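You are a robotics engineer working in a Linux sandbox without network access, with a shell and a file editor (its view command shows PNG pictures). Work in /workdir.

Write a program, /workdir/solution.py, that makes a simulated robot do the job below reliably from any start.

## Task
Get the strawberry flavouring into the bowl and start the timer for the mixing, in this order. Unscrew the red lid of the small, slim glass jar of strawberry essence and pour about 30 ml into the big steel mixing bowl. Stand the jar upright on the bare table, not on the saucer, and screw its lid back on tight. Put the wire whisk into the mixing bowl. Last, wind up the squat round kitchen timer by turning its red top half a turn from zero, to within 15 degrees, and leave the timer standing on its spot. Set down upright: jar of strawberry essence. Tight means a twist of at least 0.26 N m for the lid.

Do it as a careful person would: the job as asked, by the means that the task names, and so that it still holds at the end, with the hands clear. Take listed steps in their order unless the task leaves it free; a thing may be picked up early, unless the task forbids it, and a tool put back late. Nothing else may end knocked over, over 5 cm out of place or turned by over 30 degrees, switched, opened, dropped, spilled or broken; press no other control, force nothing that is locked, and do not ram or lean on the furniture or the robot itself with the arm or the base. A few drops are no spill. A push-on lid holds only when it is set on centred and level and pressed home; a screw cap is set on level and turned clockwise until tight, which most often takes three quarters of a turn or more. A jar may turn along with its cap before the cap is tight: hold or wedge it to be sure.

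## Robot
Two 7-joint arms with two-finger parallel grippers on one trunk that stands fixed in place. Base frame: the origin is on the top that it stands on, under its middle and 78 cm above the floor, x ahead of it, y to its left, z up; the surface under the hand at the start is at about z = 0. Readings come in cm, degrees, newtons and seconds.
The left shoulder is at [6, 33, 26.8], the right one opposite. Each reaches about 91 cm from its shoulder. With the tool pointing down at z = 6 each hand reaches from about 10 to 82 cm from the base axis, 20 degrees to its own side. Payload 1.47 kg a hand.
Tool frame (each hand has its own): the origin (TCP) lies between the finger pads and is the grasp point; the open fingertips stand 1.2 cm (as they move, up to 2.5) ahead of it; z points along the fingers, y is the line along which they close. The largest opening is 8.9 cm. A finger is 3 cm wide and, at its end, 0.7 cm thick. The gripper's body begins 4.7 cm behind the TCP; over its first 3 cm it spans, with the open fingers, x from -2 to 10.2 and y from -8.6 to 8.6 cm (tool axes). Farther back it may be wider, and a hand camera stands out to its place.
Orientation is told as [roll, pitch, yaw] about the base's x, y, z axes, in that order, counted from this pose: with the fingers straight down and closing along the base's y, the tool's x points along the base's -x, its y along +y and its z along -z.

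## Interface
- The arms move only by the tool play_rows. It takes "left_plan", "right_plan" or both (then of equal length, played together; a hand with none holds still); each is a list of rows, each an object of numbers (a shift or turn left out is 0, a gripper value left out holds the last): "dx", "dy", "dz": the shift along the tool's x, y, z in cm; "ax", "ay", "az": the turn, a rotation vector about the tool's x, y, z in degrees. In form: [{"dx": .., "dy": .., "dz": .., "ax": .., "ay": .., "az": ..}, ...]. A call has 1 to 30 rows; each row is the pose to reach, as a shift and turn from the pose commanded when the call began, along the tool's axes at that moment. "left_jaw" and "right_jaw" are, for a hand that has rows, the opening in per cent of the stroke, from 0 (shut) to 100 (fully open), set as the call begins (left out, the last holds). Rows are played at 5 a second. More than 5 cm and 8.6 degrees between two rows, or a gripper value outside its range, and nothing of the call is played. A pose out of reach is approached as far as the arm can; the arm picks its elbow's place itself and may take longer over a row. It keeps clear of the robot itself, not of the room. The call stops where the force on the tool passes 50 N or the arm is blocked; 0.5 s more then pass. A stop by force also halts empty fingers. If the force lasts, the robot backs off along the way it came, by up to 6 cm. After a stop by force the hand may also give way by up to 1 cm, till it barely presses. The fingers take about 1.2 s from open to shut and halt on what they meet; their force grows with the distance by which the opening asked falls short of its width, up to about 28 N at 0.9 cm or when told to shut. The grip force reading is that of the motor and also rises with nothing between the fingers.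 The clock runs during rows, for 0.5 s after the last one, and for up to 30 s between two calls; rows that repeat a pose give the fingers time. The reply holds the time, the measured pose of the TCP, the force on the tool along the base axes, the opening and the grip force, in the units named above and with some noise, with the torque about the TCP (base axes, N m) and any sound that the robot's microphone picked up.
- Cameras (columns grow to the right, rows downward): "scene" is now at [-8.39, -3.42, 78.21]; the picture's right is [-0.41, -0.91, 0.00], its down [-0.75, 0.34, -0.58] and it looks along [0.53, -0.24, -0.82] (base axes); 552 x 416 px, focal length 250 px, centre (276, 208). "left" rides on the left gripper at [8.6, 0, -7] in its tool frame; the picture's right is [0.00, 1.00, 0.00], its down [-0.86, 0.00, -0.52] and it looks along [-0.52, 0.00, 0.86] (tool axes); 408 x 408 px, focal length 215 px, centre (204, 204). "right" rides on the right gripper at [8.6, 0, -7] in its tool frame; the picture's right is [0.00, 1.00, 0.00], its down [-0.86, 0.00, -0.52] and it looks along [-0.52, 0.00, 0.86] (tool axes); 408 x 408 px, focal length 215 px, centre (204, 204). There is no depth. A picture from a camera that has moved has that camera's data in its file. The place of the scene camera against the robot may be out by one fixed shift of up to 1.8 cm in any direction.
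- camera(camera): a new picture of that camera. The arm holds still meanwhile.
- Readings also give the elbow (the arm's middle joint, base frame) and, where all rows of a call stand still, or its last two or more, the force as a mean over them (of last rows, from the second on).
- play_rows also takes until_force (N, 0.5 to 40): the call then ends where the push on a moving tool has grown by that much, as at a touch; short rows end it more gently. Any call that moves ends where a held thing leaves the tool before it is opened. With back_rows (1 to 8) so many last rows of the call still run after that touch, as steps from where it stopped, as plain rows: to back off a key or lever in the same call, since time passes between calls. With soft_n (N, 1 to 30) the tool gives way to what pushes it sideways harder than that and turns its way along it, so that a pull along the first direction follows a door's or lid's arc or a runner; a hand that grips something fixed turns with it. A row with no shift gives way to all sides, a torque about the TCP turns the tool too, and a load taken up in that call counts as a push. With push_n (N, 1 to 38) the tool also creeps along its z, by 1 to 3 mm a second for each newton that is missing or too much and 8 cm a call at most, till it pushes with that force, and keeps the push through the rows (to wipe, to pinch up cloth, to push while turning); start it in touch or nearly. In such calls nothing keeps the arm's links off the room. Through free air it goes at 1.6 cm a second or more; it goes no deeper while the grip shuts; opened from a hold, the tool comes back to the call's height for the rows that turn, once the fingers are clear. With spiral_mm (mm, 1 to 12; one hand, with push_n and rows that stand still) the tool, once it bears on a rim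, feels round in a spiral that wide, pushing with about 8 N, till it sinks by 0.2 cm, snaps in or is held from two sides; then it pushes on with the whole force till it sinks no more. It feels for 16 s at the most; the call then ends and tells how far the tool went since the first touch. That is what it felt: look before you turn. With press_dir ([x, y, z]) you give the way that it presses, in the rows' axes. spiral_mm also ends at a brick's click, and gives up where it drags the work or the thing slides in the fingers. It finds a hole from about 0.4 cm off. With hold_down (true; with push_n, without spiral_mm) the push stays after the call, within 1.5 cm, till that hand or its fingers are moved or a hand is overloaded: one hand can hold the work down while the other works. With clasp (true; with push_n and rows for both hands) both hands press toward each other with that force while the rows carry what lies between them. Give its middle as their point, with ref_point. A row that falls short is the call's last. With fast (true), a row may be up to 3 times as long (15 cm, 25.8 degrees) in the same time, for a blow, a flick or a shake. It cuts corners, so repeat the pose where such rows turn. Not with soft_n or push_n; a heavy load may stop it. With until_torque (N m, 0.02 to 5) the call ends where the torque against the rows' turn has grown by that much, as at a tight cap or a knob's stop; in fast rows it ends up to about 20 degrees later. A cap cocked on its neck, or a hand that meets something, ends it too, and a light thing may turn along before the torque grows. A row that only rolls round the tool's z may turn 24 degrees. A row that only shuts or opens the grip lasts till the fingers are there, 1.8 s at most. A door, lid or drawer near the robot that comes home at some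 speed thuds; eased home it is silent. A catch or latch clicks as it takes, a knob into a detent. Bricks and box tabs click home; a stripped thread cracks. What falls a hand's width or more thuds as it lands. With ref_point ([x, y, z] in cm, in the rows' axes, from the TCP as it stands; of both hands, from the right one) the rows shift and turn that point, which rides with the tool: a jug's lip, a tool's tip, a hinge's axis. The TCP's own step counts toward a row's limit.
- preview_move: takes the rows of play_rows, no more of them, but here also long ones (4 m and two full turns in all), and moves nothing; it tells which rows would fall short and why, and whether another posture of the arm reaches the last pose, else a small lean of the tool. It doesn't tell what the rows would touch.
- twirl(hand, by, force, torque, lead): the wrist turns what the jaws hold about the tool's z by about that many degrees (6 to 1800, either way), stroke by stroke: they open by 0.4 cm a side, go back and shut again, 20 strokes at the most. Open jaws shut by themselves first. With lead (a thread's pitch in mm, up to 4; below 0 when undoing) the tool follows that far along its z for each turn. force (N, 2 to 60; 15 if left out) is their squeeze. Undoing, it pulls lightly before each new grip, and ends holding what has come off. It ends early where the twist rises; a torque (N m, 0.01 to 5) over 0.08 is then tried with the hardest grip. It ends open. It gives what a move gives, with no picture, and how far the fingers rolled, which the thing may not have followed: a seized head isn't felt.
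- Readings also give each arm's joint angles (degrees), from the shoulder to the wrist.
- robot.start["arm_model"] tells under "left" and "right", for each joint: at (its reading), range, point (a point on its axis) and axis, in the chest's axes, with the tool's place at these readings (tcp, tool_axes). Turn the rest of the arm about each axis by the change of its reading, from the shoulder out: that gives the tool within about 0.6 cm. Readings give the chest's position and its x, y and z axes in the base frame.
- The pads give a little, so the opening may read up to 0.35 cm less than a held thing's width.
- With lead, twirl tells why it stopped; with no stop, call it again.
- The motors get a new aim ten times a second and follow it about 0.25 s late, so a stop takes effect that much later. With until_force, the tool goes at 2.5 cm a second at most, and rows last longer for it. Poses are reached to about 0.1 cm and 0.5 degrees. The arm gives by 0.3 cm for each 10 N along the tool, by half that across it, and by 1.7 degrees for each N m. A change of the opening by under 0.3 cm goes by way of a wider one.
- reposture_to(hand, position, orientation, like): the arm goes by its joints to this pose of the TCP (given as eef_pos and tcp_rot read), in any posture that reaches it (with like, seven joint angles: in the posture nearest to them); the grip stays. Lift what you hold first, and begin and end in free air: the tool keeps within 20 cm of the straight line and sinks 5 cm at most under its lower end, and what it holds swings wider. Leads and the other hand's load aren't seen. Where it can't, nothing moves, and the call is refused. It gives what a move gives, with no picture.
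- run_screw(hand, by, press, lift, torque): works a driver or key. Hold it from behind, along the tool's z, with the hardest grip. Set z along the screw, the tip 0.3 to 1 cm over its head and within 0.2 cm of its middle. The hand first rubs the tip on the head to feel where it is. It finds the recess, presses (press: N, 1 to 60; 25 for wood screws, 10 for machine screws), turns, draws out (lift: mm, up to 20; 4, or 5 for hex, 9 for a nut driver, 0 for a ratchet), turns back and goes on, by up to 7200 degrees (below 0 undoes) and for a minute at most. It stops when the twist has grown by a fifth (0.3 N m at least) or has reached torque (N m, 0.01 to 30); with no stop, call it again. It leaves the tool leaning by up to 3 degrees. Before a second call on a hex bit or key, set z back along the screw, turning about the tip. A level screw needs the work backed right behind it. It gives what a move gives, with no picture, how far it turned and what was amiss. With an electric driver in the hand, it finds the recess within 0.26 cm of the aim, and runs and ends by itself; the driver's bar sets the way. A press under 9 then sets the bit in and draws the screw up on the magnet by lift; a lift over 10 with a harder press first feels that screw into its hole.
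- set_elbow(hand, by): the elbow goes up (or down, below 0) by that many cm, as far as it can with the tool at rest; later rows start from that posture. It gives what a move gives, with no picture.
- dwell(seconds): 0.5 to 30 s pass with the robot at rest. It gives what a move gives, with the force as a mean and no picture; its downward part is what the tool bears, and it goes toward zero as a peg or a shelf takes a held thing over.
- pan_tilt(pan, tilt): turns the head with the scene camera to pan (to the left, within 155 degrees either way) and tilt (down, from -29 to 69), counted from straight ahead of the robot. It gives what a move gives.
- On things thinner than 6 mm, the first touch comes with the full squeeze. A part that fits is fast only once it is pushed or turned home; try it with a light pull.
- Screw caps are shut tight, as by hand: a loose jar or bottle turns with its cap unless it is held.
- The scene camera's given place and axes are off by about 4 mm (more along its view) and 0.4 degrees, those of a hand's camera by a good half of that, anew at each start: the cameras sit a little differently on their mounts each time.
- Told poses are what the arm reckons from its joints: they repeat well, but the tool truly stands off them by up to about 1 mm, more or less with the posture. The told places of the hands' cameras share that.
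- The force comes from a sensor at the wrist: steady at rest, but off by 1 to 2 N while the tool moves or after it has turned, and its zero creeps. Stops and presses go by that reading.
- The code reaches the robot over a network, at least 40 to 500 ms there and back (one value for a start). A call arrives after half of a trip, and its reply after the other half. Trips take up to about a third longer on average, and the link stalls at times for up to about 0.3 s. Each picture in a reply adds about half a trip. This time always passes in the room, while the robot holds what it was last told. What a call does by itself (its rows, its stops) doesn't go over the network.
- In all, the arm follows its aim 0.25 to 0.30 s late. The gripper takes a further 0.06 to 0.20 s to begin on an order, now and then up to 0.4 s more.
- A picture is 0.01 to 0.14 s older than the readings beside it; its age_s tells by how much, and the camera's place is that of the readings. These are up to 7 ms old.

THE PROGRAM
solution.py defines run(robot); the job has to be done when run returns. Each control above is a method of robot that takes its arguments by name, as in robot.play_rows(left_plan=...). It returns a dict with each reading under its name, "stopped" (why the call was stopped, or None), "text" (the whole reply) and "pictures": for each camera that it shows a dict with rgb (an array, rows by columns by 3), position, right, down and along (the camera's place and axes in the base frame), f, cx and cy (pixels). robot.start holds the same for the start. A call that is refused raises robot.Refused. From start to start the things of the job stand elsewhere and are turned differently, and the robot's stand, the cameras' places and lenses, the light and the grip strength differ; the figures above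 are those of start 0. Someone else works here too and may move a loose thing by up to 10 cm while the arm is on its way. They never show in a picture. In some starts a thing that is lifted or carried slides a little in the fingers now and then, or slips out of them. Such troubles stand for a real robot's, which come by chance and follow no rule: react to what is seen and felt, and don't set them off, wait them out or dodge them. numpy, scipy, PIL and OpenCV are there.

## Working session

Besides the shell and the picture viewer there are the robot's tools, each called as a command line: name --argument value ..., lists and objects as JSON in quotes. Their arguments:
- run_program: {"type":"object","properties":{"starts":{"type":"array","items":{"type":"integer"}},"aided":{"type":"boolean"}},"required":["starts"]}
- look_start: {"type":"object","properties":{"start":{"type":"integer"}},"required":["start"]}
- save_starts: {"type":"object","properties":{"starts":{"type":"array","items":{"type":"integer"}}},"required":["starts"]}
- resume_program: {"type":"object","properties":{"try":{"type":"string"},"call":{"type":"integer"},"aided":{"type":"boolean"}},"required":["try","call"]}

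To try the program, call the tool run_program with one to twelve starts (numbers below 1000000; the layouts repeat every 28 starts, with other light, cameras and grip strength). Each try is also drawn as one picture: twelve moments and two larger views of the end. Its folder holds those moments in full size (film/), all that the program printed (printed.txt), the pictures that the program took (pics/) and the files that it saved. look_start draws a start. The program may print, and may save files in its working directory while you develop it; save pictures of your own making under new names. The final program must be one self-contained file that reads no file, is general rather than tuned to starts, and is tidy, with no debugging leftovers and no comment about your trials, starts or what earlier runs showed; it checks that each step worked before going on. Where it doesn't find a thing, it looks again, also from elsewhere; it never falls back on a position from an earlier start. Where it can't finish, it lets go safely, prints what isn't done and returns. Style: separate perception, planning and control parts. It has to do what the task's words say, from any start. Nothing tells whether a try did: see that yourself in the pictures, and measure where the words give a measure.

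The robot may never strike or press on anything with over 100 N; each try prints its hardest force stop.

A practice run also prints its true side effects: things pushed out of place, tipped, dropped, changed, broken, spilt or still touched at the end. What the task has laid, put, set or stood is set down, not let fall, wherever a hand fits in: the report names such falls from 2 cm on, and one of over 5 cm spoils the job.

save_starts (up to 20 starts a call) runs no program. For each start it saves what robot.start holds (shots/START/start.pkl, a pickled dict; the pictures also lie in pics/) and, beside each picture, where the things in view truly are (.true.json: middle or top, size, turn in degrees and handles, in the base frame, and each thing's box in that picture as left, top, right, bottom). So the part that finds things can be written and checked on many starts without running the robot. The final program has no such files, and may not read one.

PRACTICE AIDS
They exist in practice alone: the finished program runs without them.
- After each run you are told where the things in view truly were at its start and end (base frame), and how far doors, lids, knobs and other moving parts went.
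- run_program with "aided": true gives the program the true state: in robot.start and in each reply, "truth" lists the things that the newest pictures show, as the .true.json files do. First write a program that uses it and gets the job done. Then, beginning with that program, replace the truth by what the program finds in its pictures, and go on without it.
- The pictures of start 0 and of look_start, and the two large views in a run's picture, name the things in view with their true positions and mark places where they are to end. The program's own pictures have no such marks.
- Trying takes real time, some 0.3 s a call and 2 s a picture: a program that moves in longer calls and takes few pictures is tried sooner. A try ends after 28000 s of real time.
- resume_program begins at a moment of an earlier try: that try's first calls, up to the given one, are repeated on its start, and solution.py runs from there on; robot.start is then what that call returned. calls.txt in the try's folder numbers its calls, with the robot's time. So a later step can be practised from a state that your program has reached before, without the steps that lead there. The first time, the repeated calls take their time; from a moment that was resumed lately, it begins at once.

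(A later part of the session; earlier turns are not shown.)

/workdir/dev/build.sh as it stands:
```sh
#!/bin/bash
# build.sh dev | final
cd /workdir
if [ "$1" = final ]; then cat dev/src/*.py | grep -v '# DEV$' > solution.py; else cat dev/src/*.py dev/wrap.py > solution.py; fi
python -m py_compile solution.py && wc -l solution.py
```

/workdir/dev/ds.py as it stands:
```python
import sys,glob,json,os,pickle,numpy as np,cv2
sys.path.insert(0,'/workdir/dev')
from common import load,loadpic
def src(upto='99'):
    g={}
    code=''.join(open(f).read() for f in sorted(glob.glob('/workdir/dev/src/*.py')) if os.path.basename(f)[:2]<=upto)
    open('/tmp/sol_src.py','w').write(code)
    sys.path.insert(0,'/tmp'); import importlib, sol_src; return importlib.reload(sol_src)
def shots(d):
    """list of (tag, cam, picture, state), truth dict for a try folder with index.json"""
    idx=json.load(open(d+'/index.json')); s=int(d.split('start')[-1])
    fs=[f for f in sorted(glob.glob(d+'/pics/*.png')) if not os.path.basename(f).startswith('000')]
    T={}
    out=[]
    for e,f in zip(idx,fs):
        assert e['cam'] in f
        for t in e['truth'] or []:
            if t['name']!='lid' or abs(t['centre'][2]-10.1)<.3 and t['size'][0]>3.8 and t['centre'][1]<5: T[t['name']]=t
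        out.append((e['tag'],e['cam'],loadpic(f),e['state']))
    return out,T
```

```bash
cd /workdir; export OMP_NUM_THREADS=1; dev/build.sh dev; cat dev/t_plan.py | head -80; cat dev/notes.sh; cat dev/ed.py
```

```text
1824 solution.py
import sys,time; sys.path.insert(0,'/workdir/dev')
from ds import *
S=src('59'); np.set_printoptions(precision=1,suppress=True,linewidth=220)
def truth_table(s):
    st,th=load(s); T={}
    for c in ['scene','left','right']:
        for t in json.load(open(f'/workdir/shots/{s}/pics/000_{c}.true.json'))['things']:
            if t['name']!='lid': T[t['name']]=t
    tb=S.Table(); c=lambda n:np.array(T[n]['centre'])
    tb.put('saucer',c('jar of strawberry essence')); tb.put('jar',tb.saucer); tb.put('bowl',c('steel mixing bowl')); tb.put('timer',c('dial'))
    wc=c('whisk'); tb.whisk=S.at(wc-[8,.2,0],1.4),S.tilted(0,-S.WHISK_PITCH)
    sv=wc+[-13.8,15.2,0]; tip=wc+[-33,3,0]
    tb.clutter=np.array([S.post(sv,11.5,6)]+[S.post(p,r,6) for p,r in zip(np.linspace(sv,tip,12),np.linspace(6,2.5,12))]+[S.post(wc+[12,-7,0],5,6),S.post(tb.jar+[10,-15,0],8,6)])
    return st,tb,np.array([S.post(wc+[15.5,5.8,0],3.8,27.7)])
def check(s,tb,st,bottle):
    L={h:S.Linkage(st,h) for h in S.HANDS}; t0=time.time(); S.LOG.clear()
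    out=[s,'jar',tb.jar[:2],'tm',tb.timer[:2],'bowl',tb.bowl[:2]]
    for a,b in (('right','left'),('left','right')):
        r=S.plan_lid_roll(tb,'jar',L[a],S.parked_balls(L[b]))
        if r and S.gap(tb.jar,L[a].shoulder)>21: out+=['mover',a[0]]; break
    else: out+=['NO MOVER']
    h=S.plan_hold(tb,L['left'],L['right']); t1=time.time()
    if h is None: return out+['NO HOLD']
    out+=['S',h.spot[:2],h.bearing,'room %.1f'%S.holding_room(h.spot,h.bearing,tb.obstacles('jar')),'carry %.1f'%S.carrying_way(tb.jar,h.spot,tb.posts('jar'))[:,2].max()]
    tb.put('jar',h.spot); pose=S.holding_pose(h.spot,h.bearing); q=L['left'].solve(pose,h.posture); lb=L['left'].balls(q,4.3)
    out+=['park %.1f'%S.ball_gap(lb,S.parked_balls(L['right']))]
    roll=S.plan_lid_roll(tb,'jar',L['right'],lb); out+=['roll %.0f'%(roll.first-roll.last)]
    st_=S.Pose(tb.jar+(S.LID_GRIP+S.LID_LIFT)*S.UP,S.downward(roll.first)); r=S.plan_lid_spot(tb,L['right'],st_,L['right'].solve(st_,roll.posture),lb); out+=['lid',('saucer' if tb.floor(r[-1].p) else r[-1].p[:2]) if r else 'NONE']
    if r:
        tb.put('lid',r[-1].p); r2=S.plan_lid_roll(tb,'lid',L['right'],lb); y=np.clip(roll.first,r2.last,r2.first); y2=np.clip(y,roll.last,roll.first)
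        way=S.sweeping(S.at(tb.lid,16.05),y,S.at(tb.jar,16.05),y2); q0=np.array(r2.posture); q0[6]+=L['right'].sense*(y-r2.first)
        tr=L['right'].follow(S.between(way[0],way,3,7),L['right'].solve(way[0],q0)); out+=['span %.0f back %s'%(r2.first-r2.last, tr and '%.1f'%min(S.ball_gap(L['right'].balls(x,4),np.vstack([lb,S.trunk_balls()])) for x in tr))]
    w=S.watching_pose(L['right'],tb.bowl); ps=L['right'].postures(w)
    if not ps: return out+['NO WATCH']
    wb=L['right'].balls(ps[0],8.88); out+=['wgap %.1f'%S.ball_gap(wb,lb)]
    up=S.shifted(pose,S.JAR_LIFT*S.UP); qu=L['left'].solve(up,q); b=S.plan_pour(tb,L['left'],up,qu,wb); out+=['pour',b]
    if b is not None:
        tr=L['left'].follow(S.between(up,S.pouring_poses(tb.bowl,b,(0,35,70,87)),6,15),qu); bodies=np.vstack([L['left'].balls(x,4.3) for x in [q,qu]+tr[::2]])
        out+=['bottle %.1f w %.1f'%(S.post_gap(bodies,bottle),S.ball_gap(bodies,wb))]
    tb.lid=None
    t2=time.time(); w=S.plan_whisk(tb,L); t3=time.time(); out+=['whisk',w and (w.hand[0],w.dip,round(w.bearing)),S.LOG[-1][12:]]
    if w: tb.whisk=S.whisk_in_bowl(tb.bowl,w.bearing)
    t=S.plan_timer(tb,L); out+=['timer',t and (t[0][0],round(t[1].first-t[1].last)),S.LOG[-1].split()[-1],np.diff([t0,t1,t2,t3,time.time()]).round()]
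    return out
if __name__=='__main__':
  for s in map(int,sys.argv[1:]):
    st,tb,bottle=truth_table(s); print(*check(s,tb,st,bottle),flush=True)
#!/bin/bash
# notes.sh run [starts] : compact notes of each try
r=$1; shift
ds=""; if [ $# = 0 ]; then ds=$(ls -d /workdir/runs/${r}_start*); else for s in "$@"; do ds="$ds /workdir/runs/${r}_start$s"; done; fi
for d in $ds; do echo "== ${d##*start}: $(grep -E '^  \. |REFUSED' $d/log.txt | grep -v -E 'fit top|\. roll |red top|\. rim |\. pour |whisk plans|puddle before 0.00|\. hold |STEP' | sed -E 's/^  \. //; s/centred ([a-z]+) \[[^]]*\] \[[^]]*\]/c-\1/; s/ +/ /g; s/\[ /[/g; s/(mouth|neck) \[[^]]*\]/\1/; s/\.00\b//g; s/residual/res/' | cut -c1-110 | tr '\n' ';')"; done
def sub(f,*pairs):
    p='/workdir/dev/src/'+f; s=open(p).read()
    for a,b in zip(pairs[::2],pairs[1::2]):
        assert s.count(a)==1,(s.count(a),a)
        s=s.replace(a,b)
    open(p,'w').write(s)
def cut(f,a,b,new):
    p='/workdir/dev/src/'+f; s=open(p).read(); i=s.index(a); j=len(s) if b is None else s.index(b,i+1)
    open(p,'w').write(s[:i]+new+s[j:])
```

```bash
cd /workdir/dev; export OMP_NUM_THREADS=1; (timeout 550 python t_plan.py $(seq 0 13) > /tmp/tp_a.txt 2>&1 &) ; timeout 550 python t_plan.py $(seq 14 27) > /tmp/tp_b.txt 2>&1; sleep 5; cat /tmp/tp_a.txt /tmp/tp_b.txt | cut -c1-330
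```

```text
0 jar [ 30.  -24.1] tm [13.1 -4. ] bowl [ 54.  -16.1] mover r S [27.5 -4. ] -160 room 3.3 carry 3.2 park 25.2 roll 55 lid saucer span 270 back 1.6 wgap 27.4 pour -70 bottle 12.1 w 17.8 whisk ('r', 75, -6) 30 1.67 timer ('l', 95) 2.42 [2. 1. 1. 0.]
1 jar [ 30.5 -18. ] tm [ 13.2 -15.4] bowl [ 54.5 -10. ] mover r S [23. -4.] -150 room 3.8 carry 3.2 park 22.9 roll 55 lid saucer span 270 back 1.6 wgap 25.1 pour -70 bottle 17.0 w 17.8 whisk ('r', 55, 0) 20 3.51 timer ('l', 95) 3.24 [1. 1. 1. 0.]
2 jar [ 32.7 -23. ] tm [29.1 -8. ] bowl [ 56.7 -15. ] mover r S [14.   0.5] -160 room 2.7 carry 7.1 park 23.1 roll 75 lid saucer span 270 back 0.9 wgap 25.3 pour -70 bottle 17.7 w 18.1 whisk ('r', 65, 20) 29 3.09 timer ('r', 185) 3.95 [1. 1. 1. 0.]
3 jar [ 33.3 -18. ] tm [18.1 -3.9] bowl [ 63.1 -18.3] mover r S [32.  -2.5] -160 room 3.9 carry 3.2 park 29.3 roll 55 lid saucer span 270 back 1.8 wgap 31.5 pour -80 bottle 11.2 w 18.8 whisk ('r', 55, -11) 17 4.05 timer ('l', 185) 3.83 [1. 1. 1. 0.]
4 jar [ 35.  -26.6] tm [13.7 -4.1] bowl [ 64.3 -19. ] mover r S [27.5 -7. ] -160 room 4.7 carry 3.2 park 23.0 roll 55 lid saucer span 270 back 1.5 wgap 25.2 pour -80 bottle 9.7 w 19.0 whisk ('r', 65, 13) 21 2.90 timer ('l', 185) 2.08 [4. 1. 1. 0.]
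5 jar [ 35.  -24.3] tm [41.  -8.6] bowl [ 59.  -16.3] mover r S [23.  -2.5] -160 room 3.8 carry 3.2 park 23.9 roll 65 lid saucer span 270 back 1.2 wgap 26.1 pour -70 bottle 16.7 w 17.8 whisk ('r', 65, 42) 24 3.77 timer ('r', 65) 2.47 [1. 1. 1. 1.]
6 jar [ 35.  -21.7] tm [18.8 -9.3] bowl [ 69.4 -16.3] mover r S [32.  -2.5] -160 room 4.0 carry 3.2 park 29.3 roll 55 lid saucer span 270 back 1.6 wgap 31.5 pour -75 bottle 8.2 w 19.7 whisk ('r', 47, -10) 19 4.61 timer ('l', 185) 3.87 [2. 1. 1. 0.]
7 jar [ 30. -27.] tm [ 9.6 -7.4] bowl [ 65.5 -25.3] mover r S [27.5 -8.5] -160 room 4.3 carry 3.2 park 21.9 roll 45 lid saucer span 270 back 1.8 wgap 24.1 pour -85 bottle 7.2 w 18.7 whisk ('r', 65, 7) 18 2.72 timer ('l', 95) 2.75 [1. 1. 1. 0.]
8 jar [ 28.5 -23. ] tm [27.4  1.6] bowl [ 57.2 -18.1] mover r S [ 35.  -11.5] -120 room 1.8 carry 3.2 park 25.6 roll 45 lid saucer span 120 back 1.5 wgap 27.8 pour -70 bottle 13.2 w 17.8 whisk ('r', 75, -9) 24 1.76 timer ('l', 185) 3.04 [4. 1. 1. 0.]
9 jar [ 27.6 -23. ] tm [ 10.1 -17.2] bowl [ 53.5 -18.5] mover r S [24.5 -7. ] -160 room 3.5 carry 3.2 park 21.0 roll 55 lid saucer span 270 back 1.7 wgap 23.2 pour -70 bottle 13.2 w 17.8 whisk ('r', 75, -8) 30 1.74 timer ('l', 50) 2.23 [1. 1. 1. 1.]
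10 jar [ 35.  -22.5] tm [35.6 -2.8] bowl [ 59.  -14.5] mover r S [14.   0.5] -160 room 3.1 carry 3.2 park 23.1 roll 75 lid saucer span 270 back 0.7 wgap 25.3 pour -70 bottle 18.1 w 17.8 whisk ('r', 65, 19) 28 3.08 timer ('r', 185) 3.66 [1. 1. 1. 0.]
11 jar [ 25.6 -23. ] tm [21.7  0.7] bowl [ 58.6 -21.4] mover r S [ 35.  -14.5] -110 room 3.0 carry 3.2 park 23.4 roll 55 lid saucer span 120 back 1.7 wgap 25.6 pour -85 bottle 9.4 w 19.2 whisk ('r', 75, 12) 24 1.87 timer ('r', 185) 8.30 [1. 1. 1. 0.]
12 jar [ 30.  -27.4] tm [24.3 -9.4] bowl [ 54.1 -21.6] mover r S [33.5  0.5] -160 room 0.8 carry 3.2 park 32.5 roll 55 lid saucer span 270 back 1.5 wgap 34.7 pour -70 bottle 5.4 w 17.8 whisk ('r', 75, -12) 5 6.55 timer ('l', 185) 3.37 [2. 1. 1. 0.]
14 jar [ 30.  -25.9] tm [35.4 -6. ] bowl [ 54.  -17.9] mover r S [14. -7.] -150 room 2.9 carry 3.2 park 16.1 roll 65 lid saucer span 270 back 1.1 wgap 18.3 pour -70 bottle 17.8 w 11.9 whisk ('r', 75, 17) 35 2.02 timer ('r', 95) 3.18 [1. 1. 1. 0.]
15 jar [ 30.  -27.6] tm [21.1 -6.2] bowl [ 55.4 -21.4] mover r S [ 33.5 -14.5] -120 room 1.0 carry 3.2 park 22.5 roll 45 lid saucer span 180 back 1.6 wgap 24.7 pour -70 bottle 15.5 w 17.8 whisk ('r', 75, -12) 27 1.85 timer ('l', 185) 3.13 [5. 1. 1. 0.]
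16 jar [ 30.  -26.6] tm [ 35.4 -12.7] bowl [ 54.  -18.6] mover r S [17. -4.] -170 room 4.0 carry 3.2 park 19.7 roll 75 lid saucer span 270 back 0.9 wgap 21.9 pour -70 bottle 15.7 w 15.5 whisk ('r', 75, 42) 35 2.75 timer ('r', 65) 2.43 [1. 1. 1. 1.]
17 jar [ 27.3 -23. ] tm [26.9 -3.5] bowl [ 63.5 -17.7] mover r S [ 38. -16.] -110 room 3.1 carry 3.2 park 25.1 roll 55 lid saucer span 120 back 1.8 wgap 27.3 pour -80 bottle 6.0 w 18.8 whisk ('r', 65, -10) 20 2.80 timer ('r', 185) 4.88 [1. 1. 1. 0.]
18 jar [ 35.  -23.7] tm [37.9 -5.2] bowl [ 58.9 -16.6] mover r S [17. -1.] -160 room 3.6 carry 3.2 park 22.6 roll 75 lid saucer span 270 back 0.8 wgap 24.8 pour -70 bottle 18.3 w 18.1 whisk ('r', 65, 17) 24 3.02 timer ('r', 185) 3.00 [1. 1. 1. 0.]
19 jar [ 26.8 -23. ] tm [  7.6 -19.2] bowl [ 60.9 -22.2] mover r S [24.5 -7. ] -170 room 4.2 carry 3.2 park 20.8 roll 65 lid saucer span 270 back 1.8 wgap 23.0 pour -80 bottle 8.8 w 17.3 whisk ('r', 75, 11) 22 1.83 timer ('l', 35) 0.37 [1. 1. 1. 1.]
20 jar [ 35.  -14.8] tm [42.7 10.9] bowl [70.8 -7.1] mover r S [21.5  0.5] -180 room 3.5 carry 3.2 park 25.5 roll 90 lid [12. -3.] span 60 back 1.6 wgap 26.3 pour -70 bottle 8.3 w 20.3 whisk ('r', 55, 22) 10 19.56 timer ('l', 185) 9.87 [1. 1. 1. 0.]
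21 jar [ 35.  -15.6] tm [26.4  2.4] bowl [ 69.3 -12. ] mover r S [45.5 -8.5] -110 room 2.9 carry 3.2 park 32.1 roll 55 lid saucer span 120 back 1.7 wgap 33.0 pour -75 bottle 10.3 w 20.1 whisk ('r', 47, -7) 17 7.63 timer ('l', 185) 7.89 [1. 1. 1. 0.]
22 jar [ 35.  -24.6] tm [ 18.7 -13. ] bowl [ 59.  -16.6] mover r S [30.5 -4. ] -160 room 3.7 carry 3.2 park 27.2 roll 55 lid saucer span 270 back 1.5 wgap 29.4 pour -70 bottle 13.3 w 17.8 whisk ('r', 65, -8) 24 2.73 timer ('l', 185) 4.01 [1. 1. 1. 0.]
23 jar [ 30. -18.] tm [10.6 11. ] bowl [ 56.3 -13.3] mover r S [23. -4.] -150 room 3.8 carry 3.2 park 22.9 roll 55 lid saucer span 270 back 1.6 wgap 25.1 pour -70 bottle 16.2 w 17.8 whisk ('r', 55, -4) 20 3.61 timer ('r', 185) 3.33 [1. 1. 1. 0.]
24 jar [ 26.1 -23. ] tm [ 41.2 -12.2] bowl [ 61.2 -20.6] mover r S [23.  -5.5] -160 room 4.4 carry 3.2 park 21.3 roll 55 lid saucer span 270 back 1.8 wgap 23.5 pour -80 bottle 8.4 w 17.7 whisk ('r', 75, 38) 22 2.88 timer ('r', 65) 3.58 [1. 1. 1. 1.]
25 jar [ 28.2 -18. ] tm [11.2 -6. ] bowl [ 56.2 -11.4] mover r S [24.5 -1. ] -150 room 3.7 carry 3.2 park 26.2 roll 55 lid saucer span 270 back 1.7 wgap 28.4 pour -70 bottle 13.1 w 17.8 whisk ('r', 65, -2) 18 2.75 timer ('l', 95) 2.48 [1. 1. 1. 0.]
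26 jar [ 35.  -23.2] tm [ 32.2 -10.1] bowl [ 61.2 -16.3] mover r S [14. -4.] -160 room 3.9 carry 3.2 park 18.8 roll 75 lid saucer span 270 back 0.5 wgap 21.0 pour -75 bottle 14.6 w 14.5 whisk ('r', 65, 17) 23 3.00 timer ('r', 185) 2.67 [1. 1. 1. 0.]
27 jar [ 35. -23.] tm [22.8  0.8] bowl [ 62.9 -17.5] mover r S [33.5 -7. ] -150 room 3.6 carry 3.2 park 27.7 roll 35 lid saucer span 270 back 1.6 wgap 29.9 pour -80 bottle 11.6 w 19.0 whisk ('r', 65, -10) 21 2.79 timer ('r', 185) 3.09 [4. 1. 1. 0.]
```

run_program --starts '[131,112,113,114,115,116,117,118,119,120,121,124]'

```text
start 131: the program ran to its end; ended at 508 s after 271 calls; force stops 0; side effects: none; picture: runs/025_start131/film.png
truly, at the start (base frame, cm): jar of strawberry essence middle [26.8, -23.0, 5.6], turned -90.0 degrees; steel mixing bowl middle [60.9, -22.2, 6.3], turned -89.0 degrees; work table top [32.0, 20.0, 0.0], turned -90.0 degrees; whisk middle [51.7, 12.2, 2.7], turned 0.0 degrees; dial middle [7.6, -19.2, 4.8], turned to 0.0 degrees (shut 0.0, open 355.0); rose middle [39.8, -41.2, 4.0], turned -90.0 degrees; leafy cutting middle [39.9, -44.3, 4.3], turned -90.0 degrees; lid middle [67.3, 18.0, 26.8], turned -90.0 degrees; lid middle [26.8, -23.0, 10.1], turned -90.0 degrees; small glass middle [40.0, -42.0, 2.3], turned -90.0 degrees; sunflower oil bottle middle [67.3, 18.0, 13.7], turned -90.0 degrees; saucer middle [26.8, -23.0, 1.0], turned -90.0 degrees
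truly, at the end (base frame, cm): jar of strawberry essence middle [24.3, -7.1, 5.0], turned -92.0 degrees; steel mixing bowl middle [60.9, -22.2, 6.3], turned -89.0 degrees; work table top [32.0, 20.0, 0.0], turned -90.0 degrees; whisk middle [55.7, -23.2, 9.7], turned 10.0 degrees; dial middle [7.6, -19.2, 4.8], turned to 177.4 degrees (shut 0.0, open 355.0); lid middle [24.3, -7.1, 9.5], turned -99.0 degrees; rose middle [39.8, -41.2, 4.0], turned -90.0 degrees; kitchen timer middle [7.6, -19.2, 1.7], turned -25.0 degrees; leafy cutting middle [39.9, -44.3, 4.3], turned -90.0 degrees; small glass middle [40.0, -42.0, 2.3], turned -90.0 degrees; saucer middle [26.8, -23.0, 1.0], turned -90.0 degrees
truly, parts that move: dial turns from 0 (shut) to 355 (open) degrees: 0 at the start, 0 to 177.9 on the way, 177.4 at the end

start 112: the program ran to its end; ended at 414 s after 214 calls; force stops 1, the hardest at 50 N; side effects: none; picture: runs/025_start112/film.png
truly, at the start (base frame, cm): jar of strawberry essence middle [30.0, -24.1, 5.6], turned -90.0 degrees; steel mixing bowl middle [54.0, -16.1, 6.3], turned -90.0 degrees; work table top [32.0, 25.0, 0.0], turned -90.0 degrees; whisk middle [55.0, 11.1, 2.7], turned 0.0 degrees; dial middle [13.1, -4.0, 4.8], turned to 0.0 degrees (shut 0.0, open 355.0); lid middle [30.0, -24.1, 10.1], turned -90.0 degrees; lid middle [70.5, 16.9, 26.8], turned -90.0 degrees; rose middle [39.8, -36.2, 4.0], turned -90.0 degrees; leafy cutting middle [39.9, -39.3, 4.3], turned -90.0 degrees; small glass middle [40.0, -37.0, 2.3], turned -90.0 degrees; saucer middle [30.0, -24.1, 1.0], turned -90.0 degrees; sieve middle [36.6, 24.5, 2.7], turned -146.0 degrees; glass plate middle [41.2, 26.3, 1.1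], turned -90.0 degrees; sunflower oil bottle middle [70.5, 16.9, 13.7], turned -90.0 degrees
truly, at the end (base frame, cm): jar of strawberry essence middle [27.7, -3.9, 5.0], turned -89.0 degrees; steel mixing bowl middle [54.0, -16.1, 6.3], turned -90.0 degrees; work table top [32.0, 25.0, 0.0], turned -90.0 degrees; whisk middle [48.7, -15.9, 9.8], turned -7.0 degrees; dial middle [13.1, -4.0, 4.8], turned to 0.0 degrees (shut 0.0, open 355.0); lid middle [70.5, 16.9, 26.8], turned -90.0 degrees; sunflower oil bottle middle [70.5, 16.9, 13.7], turned -90.0 degrees; rose middle [39.8, -36.2, 4.0], turned -90.0 degrees; leafy cutting middle [39.9, -39.3, 4.3], turned -90.0 degrees; dish of oil middle [67.0, 3.9, 2.3], turned -90.0 degrees; lid middle [71.5, 28.9, 9.5], turned -100.0 degrees; small glass middle [40.0, -37.0, 2.3], turned -90.0 degrees; salt jar middle [71.5, 28.9, 5.0], turned -100.0 degrees; lid middle [69.0, 36.9, 9.5], turned -85.0 degrees; saucer middle [30.0, -24.1, 1.0], turned -90.0 degrees; baking powder jar middle [69.0, 36.9, 5.0], turned -85.0 degrees
truly, parts that move: dial turns from 0 (shut) to 355 (open) degrees: 0 at the start, 0 to 0 on the way, 0 at the end
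Stopped: the left hand did not get to its place (stopped in row 5 (left hand): the force on the tool passed its limit at 50 N (the readings are from after the stop); the commanded pose is now the measured one). Not done: put the whisk into the bowl; wind the timer.

start 113: the program ran to its end; ended at 400 s after 218 calls; force stops 0; side effects: none; picture: runs/025_start113/film.png
truly, at the start (base frame, cm): jar of strawberry essence middle [30.5, -18.0, 5.6], turned -90.0 degrees; steel mixing bowl middle [54.5, -10.0, 6.3], turned -90.0 degrees; work table top [37.0, 25.0, 0.0], turned -90.0 degrees; whisk middle [55.5, 17.2, 2.7], turned 0.0 degrees; dial middle [13.2, -15.4, 4.8], turned to 0.0 degrees (shut 0.0, open 355.0); lid middle [30.5, -18.0, 10.1], turned -90.0 degrees; lid middle [71.0, 23.0, 26.8], turned -90.0 degrees; rose middle [44.8, -36.2, 4.0], turned -90.0 degrees; saucer middle [30.5, -18.0, 1.0], turned -90.0 degrees; leafy cutting middle [44.9, -39.3, 4.3], turned -90.0 degrees; small glass middle [45.0, -37.0, 2.3], turned -90.0 degrees; kitchen timer middle [13.2, -15.4, 1.7], turned -49.0 degrees; sieve middle [37.1, 30.6, 2.7], turned -146.0 degrees
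truly, at the end (base frame, cm): jar of strawberry essence middle [22.9, -4.0, 5.0], turned -91.0 degrees; steel mixing bowl middle [54.6, -10.0, 6.3], turned -90.0 degrees; work table top [37.0, 25.0, 0.0], turned -90.0 degrees; whisk middle [49.5, -10.1, 10.0], turned 0.0 degrees; dial middle [13.1, -15.3, 4.8], turned to 180.4 degrees (shut 0.0, open 355.0); lid middle [22.9, -4.0, 9.5], turned -148.0 degrees; rose middle [44.8, -36.2, 4.0], turned -90.0 degrees; leafy cutting middle [44.9, -39.3, 4.3], turned -90.0 degrees; kitchen timer middle [13.1, -15.3, 1.7], turned -49.0 degrees; saucer middle [30.5, -18.0, 1.0], turned -90.0 degrees
truly, parts that move: dial turns from 0 (shut) to 355 (open) degrees: 0 at the start, 0 to 180.9 on the way, 180.4 at the end

start 114: the program ran to its end; ended at 457 s after 219 calls; force stops 0; side effects: none; picture: runs/025_start114/film.png
truly, at the start (base frame, cm): jar of strawberry essence middle [32.7, -23.0, 5.6], turned -90.0 degrees; steel mixing bowl middle [56.7, -15.0, 6.3], turned -90.0 degrees; work table top [32.0, 20.0, 0.0], turned -90.0 degrees; whisk middle [57.6, 12.2, 2.7], turned 0.0 degrees; dial middle [29.1, -8.0, 4.8], turned to 0.0 degrees (shut 0.0, open 355.0); lid middle [32.7, -23.0, 10.1], turned -90.0 degrees; lid middle [73.2, 18.0, 26.8], turned -90.0 degrees; sieve middle [39.3, 25.6, 2.7], turned -146.0 degrees; kitchen timer middle [29.1, -8.0, 1.7], turned 120.0 degrees; glass plate middle [43.9, 27.4, 1.1], turned -90.0 degrees; saucer middle [32.7, -23.0, 1.0], turned -90.0 degrees; rose middle [39.8, -41.2, 4.0], turned -90.0 degrees; sunflower oil bottle middle [73.2, 18.0, 13.7], turned -90.0 degrees
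truly, at the end (base frame, cm): jar of strawberry essence middle [14.1, -4.0, 5.0], turned -90.0 degrees; steel mixing bowl middle [56.7, -15.0, 6.3], turned -90.0 degrees; work table top [32.0, 20.0, 0.0], turned -90.0 degrees; whisk middle [51.8, -16.8, 9.9], turned 18.0 degrees; dial middle [28.8, -7.8, 4.8], turned to 182.9 degrees (shut 0.0, open 355.0); lid middle [14.1, -4.0, 9.5], turned -111.0 degrees; kitchen timer middle [28.8, -7.8, 1.7], turned 121.0 degrees; sieve middle [39.4, 25.6, 2.7], turned -144.0 degrees; saucer middle [32.7, -23.0, 1.0], turned -90.0 degrees; glass plate middle [43.9, 27.5, 1.1], turned -90.0 degrees; lid middle [73.2, 18.0, 26.8], turned -90.0 degrees; spoon middle [42.7, 51.5, 0.9], turned 6.0 degrees; lid middle [71.7, 38.0, 9.5], turned -85.0 degrees; egg middle [25.2, 58.6, 3.1], turned -87.0 degrees; teaspoon middle [45.7, 58.5, 0.7], turned -6.0 degrees; pastry brush middle [62.7, 42.0, 0.6], turned -90.0 degrees
truly, parts that move: dial turns from 0 (shut) to 355 (open) degrees: 0 at the start, 0 to 183.7 on the way, 182.9 at the end

start 115: the program ran to its end; ended at 428 s after 219 calls; force stops 0; side effects: none; picture: runs/025_start115/film.png
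truly, at the start (base frame, cm): jar of strawberry essence middle [33.3, -18.0, 5.6], turned -90.0 degrees; steel mixing bowl middle [63.1, -18.3, 6.3], turned 1.0 degrees; work table top [32.0, 25.0, 0.0], turned -90.0 degrees; whisk middle [58.3, 17.2, 2.7], turned 0.0 degrees; dial middle [18.1, -3.9, 4.8], turned to 0.0 degrees (shut 0.0, open 355.0); lid middle [33.3, -18.0, 10.1], turned -90.0 degrees; lid middle [73.8, 23.0, 26.8], turned -90.0 degrees; rose middle [39.8, -36.2, 4.0], turned -90.0 degrees; leafy cutting middle [39.9, -39.3, 4.3], turned -90.0 degrees
truly, at the end (base frame, cm): jar of strawberry essence middle [32.0, -2.5, 5.0], turned -86.0 degrees; steel mixing bowl middle [63.1, -18.3, 6.3], turned 1.0 degrees; work table top [32.0, 25.0, 0.0], turned -90.0 degrees; whisk middle [57.9, -16.7, 9.8], turned -11.0 degrees; dial middle [18.1, -4.0, 4.8], turned to 180.0 degrees (shut 0.0, open 355.0); lid middle [32.0, -2.5, 9.5], turned -97.0 degrees; rose middle [39.8, -36.2, 4.0], turned -90.0 degrees; leafy cutting middle [39.9, -39.3, 4.3], turned -90.0 degrees; kitchen timer middle [18.1, -4.0, 1.7], turned 179.0 degrees; small glass middle [40.0, -37.0, 2.3], turned -90.0 degrees; saucer middle [33.3, -18.0, 1.0], turned -90.0 degrees
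truly, parts that move: dial turns from 0 (shut) to 355 (open) degrees: 0 at the start, 0 to 181.7 on the way, 180 at the end

start 116: the program ran to its end; ended at 482 s after 216 calls; force stops 0; side effects: none; picture: runs/025_start116/film.png
truly, at the start (base frame, cm): jar of strawberry essence middle [35.0, -26.6, 5.6], turned -90.0 degrees; steel mixing bowl middle [64.3, -19.0, 6.3], turned -4.0 degrees; work table top [37.0, 20.0, 0.0], turned -90.0 degrees; whisk middle [60.0, 8.6, 2.7], turned 0.0 degrees; dial middle [13.7, -4.1, 4.8], turned to 0.0 degrees (shut 0.0, open 355.0); lid middle [35.0, -26.6, 10.1], turned -90.0 degrees; saucer middle [35.0, -26.6, 1.0], turned -90.0 degrees; rose middle [44.8, -41.2, 4.0], turned -90.0 degrees; leafy cutting middle [44.9, -44.3, 4.3], turned -90.0 degrees; small glass middle [45.0, -42.0, 2.3], turned -90.0 degrees; kitchen timer middle [13.7, -4.1, 1.7], turned 178.0 degrees
truly, at the end (base frame, cm): jar of strawberry essence middle [27.6, -7.0, 5.0], turned -88.0 degrees; steel mixing bowl middle [64.3, -19.0, 6.3], turned -4.0 degrees; whisk middle [59.3, -20.6, 9.8], turned 12.0 degrees; dial middle [13.7, -4.1, 4.8], turned to 181.3 degrees (shut 0.0, open 355.0); lid middle [27.6, -7.0, 9.5], turned -92.0 degrees; kitchen timer middle [13.7, -4.1, 1.7], turned 178.0 degrees; rose middle [44.8, -41.2, 4.0], turned -90.0 degrees; leafy cutting middle [44.9, -44.3, 4.3], turned -90.0 degrees; small glass middle [45.0, -42.0, 2.3], turned -90.0 degrees; saucer middle [35.0, -26.6, 1.0], turned -90.0 degrees
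truly, parts that move: dial turns from 0 (shut) to 355 (open) degrees: 0 at the start, 0 to 182 on the way, 181.3 at the end

start 117: the program ran to its end; ended at 442 s after 226 calls; force stops 0; side effects: none; picture: runs/025_start117/film.png
truly, at the start (base frame, cm): jar of strawberry essence middle [35.0, -24.3, 5.6], turned -90.0 degrees; steel mixing bowl middle [59.0, -16.3, 6.3], turned -90.0 degrees; work table top [37.0, 25.0, 0.0], turned -90.0 degrees; whisk middle [60.0, 11.0, 2.7], turned 0.0 degrees; dial middle [41.0, -8.6, 4.8], turned to 0.0 degrees (shut 0.0, open 355.0); lid middle [35.0, -24.3, 10.1], turned -90.0 degrees; kitchen timer middle [41.0, -8.6, 1.7], turned -172.0 degrees; sieve middle [41.6, 24.3, 2.7], turned -146.0 degrees; rose middle [44.8, -36.2, 4.0], turned -90.0 degrees; glass plate middle [46.2, 26.1, 1.1], turned -90.0 degrees; saucer middle [35.0, -24.3, 1.0], turned -90.0 degrees; leafy cutting middle [44.9, -39.3, 4.3], turned -90.0 degrees; small glass middle [45.0, -37.0, 2.3], turned -90.0 degrees; sunflower oil bottle middle [75.5, 16.7, 13.7], turned -90.0 degrees
truly, at the end (base frame, cm): jar of strawberry essence middle [21.5, -5.4, 5.0], turned -94.0 degrees; steel mixing bowl middle [59.0, -16.3, 6.3], turned -90.0 degrees; work table top [37.0, 25.0, 0.0], turned -90.0 degrees; whisk middle [55.2, -19.9, 9.9], turned 42.0 degrees; dial middle [41.1, -8.6, 4.8], turned to 179.7 degrees (shut 0.0, open 355.0); lid middle [21.5, -5.4, 9.5], turned -148.0 degrees; kitchen timer middle [41.1, -8.6, 1.7], turned -174.0 degrees; sieve middle [41.6, 24.3, 2.7], turned -146.0 degrees; saucer middle [35.0, -24.3, 1.0], turned -90.0 degrees; glass plate middle [46.2, 26.1, 1.1], turned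 -90.0 degrees; spoon middle [45.0, 50.2, 0.9], turned 6.0 degrees; rose middle [44.8, -36.2, 4.0], turned -90.0 degrees; egg middle [27.5, 57.3, 3.1], turned -87.0 degrees; leafy cutting middle [44.9, -39.3, 4.3], turned -90.0 degrees; lid middle [75.5, 16.7, 26.8], turned -90.0 degrees; measuring cup middle [26.9, 62.4, 2.9], turned 106.0 degrees
truly, parts that move: dial turns from 0 (shut) to 355 (open) degrees: 0 at the start, 0 to 180.3 on the way, 179.7 at the end

start 118: the program ran to its end; ended at 475 s after 238 calls; force stops 0; side effects: none; picture: runs/025_start118/film.png
truly, at the start (base frame, cm): jar of strawberry essence middle [35.0, -21.7, 5.6], turned -90.0 degrees; steel mixing bowl middle [69.4, -16.3, 6.3], turned 77.0 degrees; work table top [37.0, 25.0, 0.0], turned -90.0 degrees; whisk middle [60.0, 13.6, 2.7], turned 0.0 degrees; dial middle [18.8, -9.3, 4.8], turned to 0.0 degrees (shut 0.0, open 355.0); lid middle [35.0, -21.7, 10.1], turned -90.0 degrees; saucer middle [35.0, -21.7, 1.0], turned -90.0 degrees; rose middle [44.8, -36.2, 4.0], turned -90.0 degrees; leafy cutting middle [44.9, -39.3, 4.3], turned -90.0 degrees; kitchen timer middle [18.8, -9.3, 1.7], turned -58.0 degrees; lid middle [75.5, 19.3, 26.8], turned -90.0 degrees; small glass middle [45.0, -37.0, 2.3], turned -90.0 degrees
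truly, at the end (base frame, cm): jar of strawberry essence middle [31.9, -2.6, 5.0], turned -86.0 degrees; steel mixing bowl middle [69.4, -16.3, 6.3], turned 77.0 degrees; whisk middle [64.2, -17.9, 9.8], turned 12.0 degrees; dial middle [18.6, -9.4, 4.8], turned to 178.1 degrees (shut 0.0, open 355.0); lid middle [31.9, -2.6, 9.5], turned -149.0 degrees; rose middle [44.8, -36.2, 4.0], turned -90.0 degrees; kitchen timer middle [18.6, -9.4, 1.7], turned -62.0 degrees; leafy cutting middle [44.9, -39.3, 4.3], turned -90.0 degrees; small glass middle [45.0, -37.0, 2.3], turned -90.0 degrees; saucer middle [35.0, -21.7, 1.0], turned -90.0 degrees
truly, parts that move: dial turns from 0 (shut) to 355 (open) degrees: 0 at the start, 0 to 178.9 on the way, 178.1 at the end

start 119: the program ran to its end; ended at 476 s after 240 calls; force stops 0; side effects: none; picture: runs/025_start119/film.png
truly, at the start (base frame, cm): jar of strawberry essence middle [30.0, -27.0, 5.6], turned -90.0 degrees; steel mixing bowl middle [65.5, -25.3, 6.3], turned -91.0 degrees; work table top [32.0, 20.0, 0.0], turned -90.0 degrees; whisk middle [55.0, 8.2, 2.7], turned 0.0 degrees; dial middle [9.6, -7.4, 4.8], turned to 0.0 degrees (shut 0.0, open 355.0); lid middle [30.0, -27.0, 10.1], turned -90.0 degrees; lid middle [70.5, 14.0, 26.8], turned -90.0 degrees; sieve middle [36.6, 21.5, 2.7], turned -146.0 degrees; glass plate middle [41.2, 23.3, 1.1], turned -90.0 degrees; sunflower oil bottle middle [70.5, 14.0, 13.7], turned -90.0 degrees; rose middle [39.8, -41.2, 4.0], turned -90.0 degrees; saucer middle [30.0, -27.0, 1.0], turned -90.0 degrees; leafy cutting middle [39.9, -44.3, 4.3], turned -90.0 degrees; dish of oil middle [67.0, 1.0, 2.3], turned -90.0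 degrees; small glass middle [40.0, -42.0, 2.3], turned -90.0 degrees
truly, at the end (base frame, cm): jar of strawberry essence middle [26.0, -8.6, 5.0], turned -90.0 degrees; steel mixing bowl middle [65.5, -25.3, 6.3], turned -91.0 degrees; work table top [32.0, 20.0, 0.0], turned -90.0 degrees; whisk middle [60.1, -25.5, 9.8], turned 6.0 degrees; dial middle [9.5, -7.3, 4.8], turned to 179.8 degrees (shut 0.0, open 355.0); lid middle [26.0, -8.6, 9.5], turned -147.0 degrees; rose middle [39.8, -41.2, 4.0], turned -90.0 degrees; kitchen timer middle [9.5, -7.3, 1.7], turned -134.0 degrees; leafy cutting middle [39.9, -44.3, 4.3], turned -90.0 degrees; small glass middle [40.0, -42.0, 2.3], turned -90.0 degrees; saucer middle [30.0, -27.0, 1.0], turned -90.0 degrees
truly, parts that move: dial turns from 0 (shut) to 355 (open) degrees: 0 at the start, 0 to 181.5 on the way, 179.8 at the end

start 120: the program ran to its end; ended at 388 s after 214 calls; force stops 0; side effects: none; picture: runs/025_start120/film.png
truly, at the start (base frame, cm): jar of strawberry essence middle [28.5, -23.0, 5.6], turned -90.0 degrees; steel mixing bowl middle [57.2, -18.1, 6.3], turned 88.0 degrees; work table top [27.0, 20.0, 0.0], turned -90.0 degrees; whisk middle [53.4, 12.2, 2.7], turned 0.0 degrees; dial middle [27.4, 1.6, 4.8], turned to 0.0 degrees (shut 0.0, open 355.0); lid middle [28.5, -23.0, 10.1], turned -90.0 degrees; kitchen timer middle [27.4, 1.6, 1.7], turned -114.0 degrees; lid middle [69.0, 18.0, 26.8], turned -90.0 degrees; rose middle [34.8, -41.2, 4.0], turned -90.0 degrees; saucer middle [28.5, -23.0, 1.0], turned -90.0 degrees; sieve middle [35.1, 25.6, 2.7], turned -146.0 degrees; leafy cutting middle [34.9, -44.3, 4.3], turned -90.0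 degrees
truly, at the end (base frame, cm): jar of strawberry essence middle [36.5, -12.9, 5.0], turned -95.0 degrees; steel mixing bowl middle [57.2, -18.1, 6.3], turned 88.0 degrees; work table top [27.0, 20.0, 0.0], turned -90.0 degrees; whisk middle [52.2, -20.0, 9.8], turned 14.0 degrees; dial middle [27.4, 1.6, 4.8], turned to 181.8 degrees (shut 0.0, open 355.0); lid middle [36.5, -12.9, 9.5], turned -78.0 degrees; rose middle [34.8, -41.2, 4.0], turned -90.0 degrees; kitchen timer middle [27.4, 1.6, 1.7], turned -115.0 degrees; leafy cutting middle [34.9, -44.3, 4.3], turned -90.0 degrees; small glass middle [35.0, -42.0, 2.3], turned -90.0 degrees; saucer middle [28.5, -23.0, 1.0], turned -90.0 degrees; sieve middle [35.1, 25.6, 2.7], turned -146.0 degrees; glass plate middle [39.7, 27.4, 1.1], turned -90.0 degrees
truly, parts that move: dial turns from 0 (shut) to 355 (open) degrees: 0 at the start, 0 to 182.4 on the way, 181.8 at the end

start 121: the program ran to its end; ended at 523 s after 241 calls; force stops 0; side effects: none; picture: runs/025_start121/film.png
truly, at the start (base frame, cm): jar of strawberry essence middle [27.6, -23.0, 5.6], turned -90.0 degrees; steel mixing bowl middle [53.5, -18.5, 6.3], turned -176.0 degrees; work table top [27.0, 20.0, 0.0], turned -90.0 degrees; whisk middle [52.6, 12.2, 2.7], turned 0.0 degrees; dial middle [10.1, -17.2, 4.8], turned to 0.0 degrees (shut 0.0, open 355.0); lid middle [27.6, -23.0, 10.1], turned -90.0 degrees; lid middle [68.1, 18.0, 26.8], turned -90.0 degrees; sieve middle [34.3, 25.6, 2.7], turned -146.0 degrees; sunflower oil bottle middle [68.1, 18.0, 13.7], turned -90.0 degrees; rose middle [34.8, -41.2, 4.0], turned -90.0 degrees; glass plate middle [38.9, 27.4, 1.1], turned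 -90.0 degrees; dish of oil middle [64.6, 5.0, 2.3], turned -90.0 degrees; leafy cutting middle [34.9, -44.3, 4.3], turned -90.0 degrees; saucer middle [27.6, -23.0, 1.0], turned -90.0 degrees; small glass middle [35.0, -42.0, 2.3], turned -90.0 degrees
truly, at the end (base frame, cm): jar of strawberry essence middle [24.6, -6.9, 5.0], turned -88.0 degrees; steel mixing bowl middle [53.5, -18.5, 6.3], turned -176.0 degrees; work table top [27.0, 20.0, 0.0], turned -90.0 degrees; whisk middle [48.1, -18.2, 9.8], turned -9.0 degrees; dial middle [10.2, -17.3, 4.8], turned to 176.7 degrees (shut 0.0, open 355.0); lid middle [24.6, -6.9, 9.5], turned -148.0 degrees; kitchen timer middle [10.2, -17.3, 1.7], turned 6.0 degrees; rose middle [34.8, -41.2, 4.0], turned -90.0 degrees; leafy cutting middle [34.9, -44.3, 4.3], turned -90.0 degrees; small glass middle [35.0, -42.0, 2.3], turned -90.0 degrees; saucer middle [27.6, -23.0, 1.0], turned -90.0 degrees
truly, parts that move: dial turns from 0 (shut) to 355 (open) degrees: 0 at the start, 0 to 177.5 on the way, 176.7 at the end

start 124: the program ran to its end; ended at 443 s after 208 calls; force stops 0; side effects: none; picture: runs/025_start124/film.png
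truly, at the start (base frame, cm): jar of strawberry essence middle [30.0, -27.4, 5.6], turned -90.0 degrees; steel mixing bowl middle [54.1, -21.6, 6.3], turned -87.0 degrees; work table top [32.0, 20.0, 0.0], turned -90.0 degrees; whisk middle [55.0, 7.8, 2.7], turned 0.0 degrees; dial middle [24.3, -9.4, 4.8], turned to 0.0 degrees (shut 0.0, open 355.0); lid middle [30.0, -27.4, 10.1], turned -90.0 degrees; lid middle [70.5, 13.6, 26.8], turned -90.0 degrees; saucer middle [30.0, -27.4, 1.0], turned -90.0 degrees; rose middle [39.8, -41.2, 4.0], turned -90.0 degrees; leafy cutting middle [39.9, -44.3, 4.3], turned -90.0 degrees; kitchen timer middle [24.3, -9.4, 1.7], turned 53.0 degrees; small glass middle [40.0, -42.0, 2.3], turned -90.0 degrees; sieve middle [36.6, 21.1, 2.7], turned -146.0 degrees
truly, at the end (base frame, cm): jar of strawberry essence middle [24.5, 1.9, 5.0], turned -90.0 degrees; steel mixing bowl middle [54.1, -21.6, 6.3], turned -87.0 degrees; work table top [32.0, 20.0, 0.0], turned -90.0 degrees; whisk middle [48.9, -22.6, 9.8], turned 13.0 degrees; dial middle [24.2, -9.6, 4.8], turned to 181.7 degrees (shut 0.0, open 355.0); lid middle [24.5, 1.9, 9.5], turned -137.0 degrees; rose middle [39.8, -41.2, 4.0], turned -90.0 degrees; kitchen timer middle [24.2, -9.6, 1.7], turned 54.0 degrees; leafy cutting middle [39.9, -44.3, 4.3], turned -90.0 degrees; small glass middle [40.0, -42.0, 2.3], turned -90.0 degrees; saucer middle [30.0, -27.4, 1.0], turned -90.0 degrees
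truly, parts that move: dial turns from 0 (shut) to 355 (open) degrees: 0 at the start, 0 to 182.3 on the way, 181.7 at the end
```

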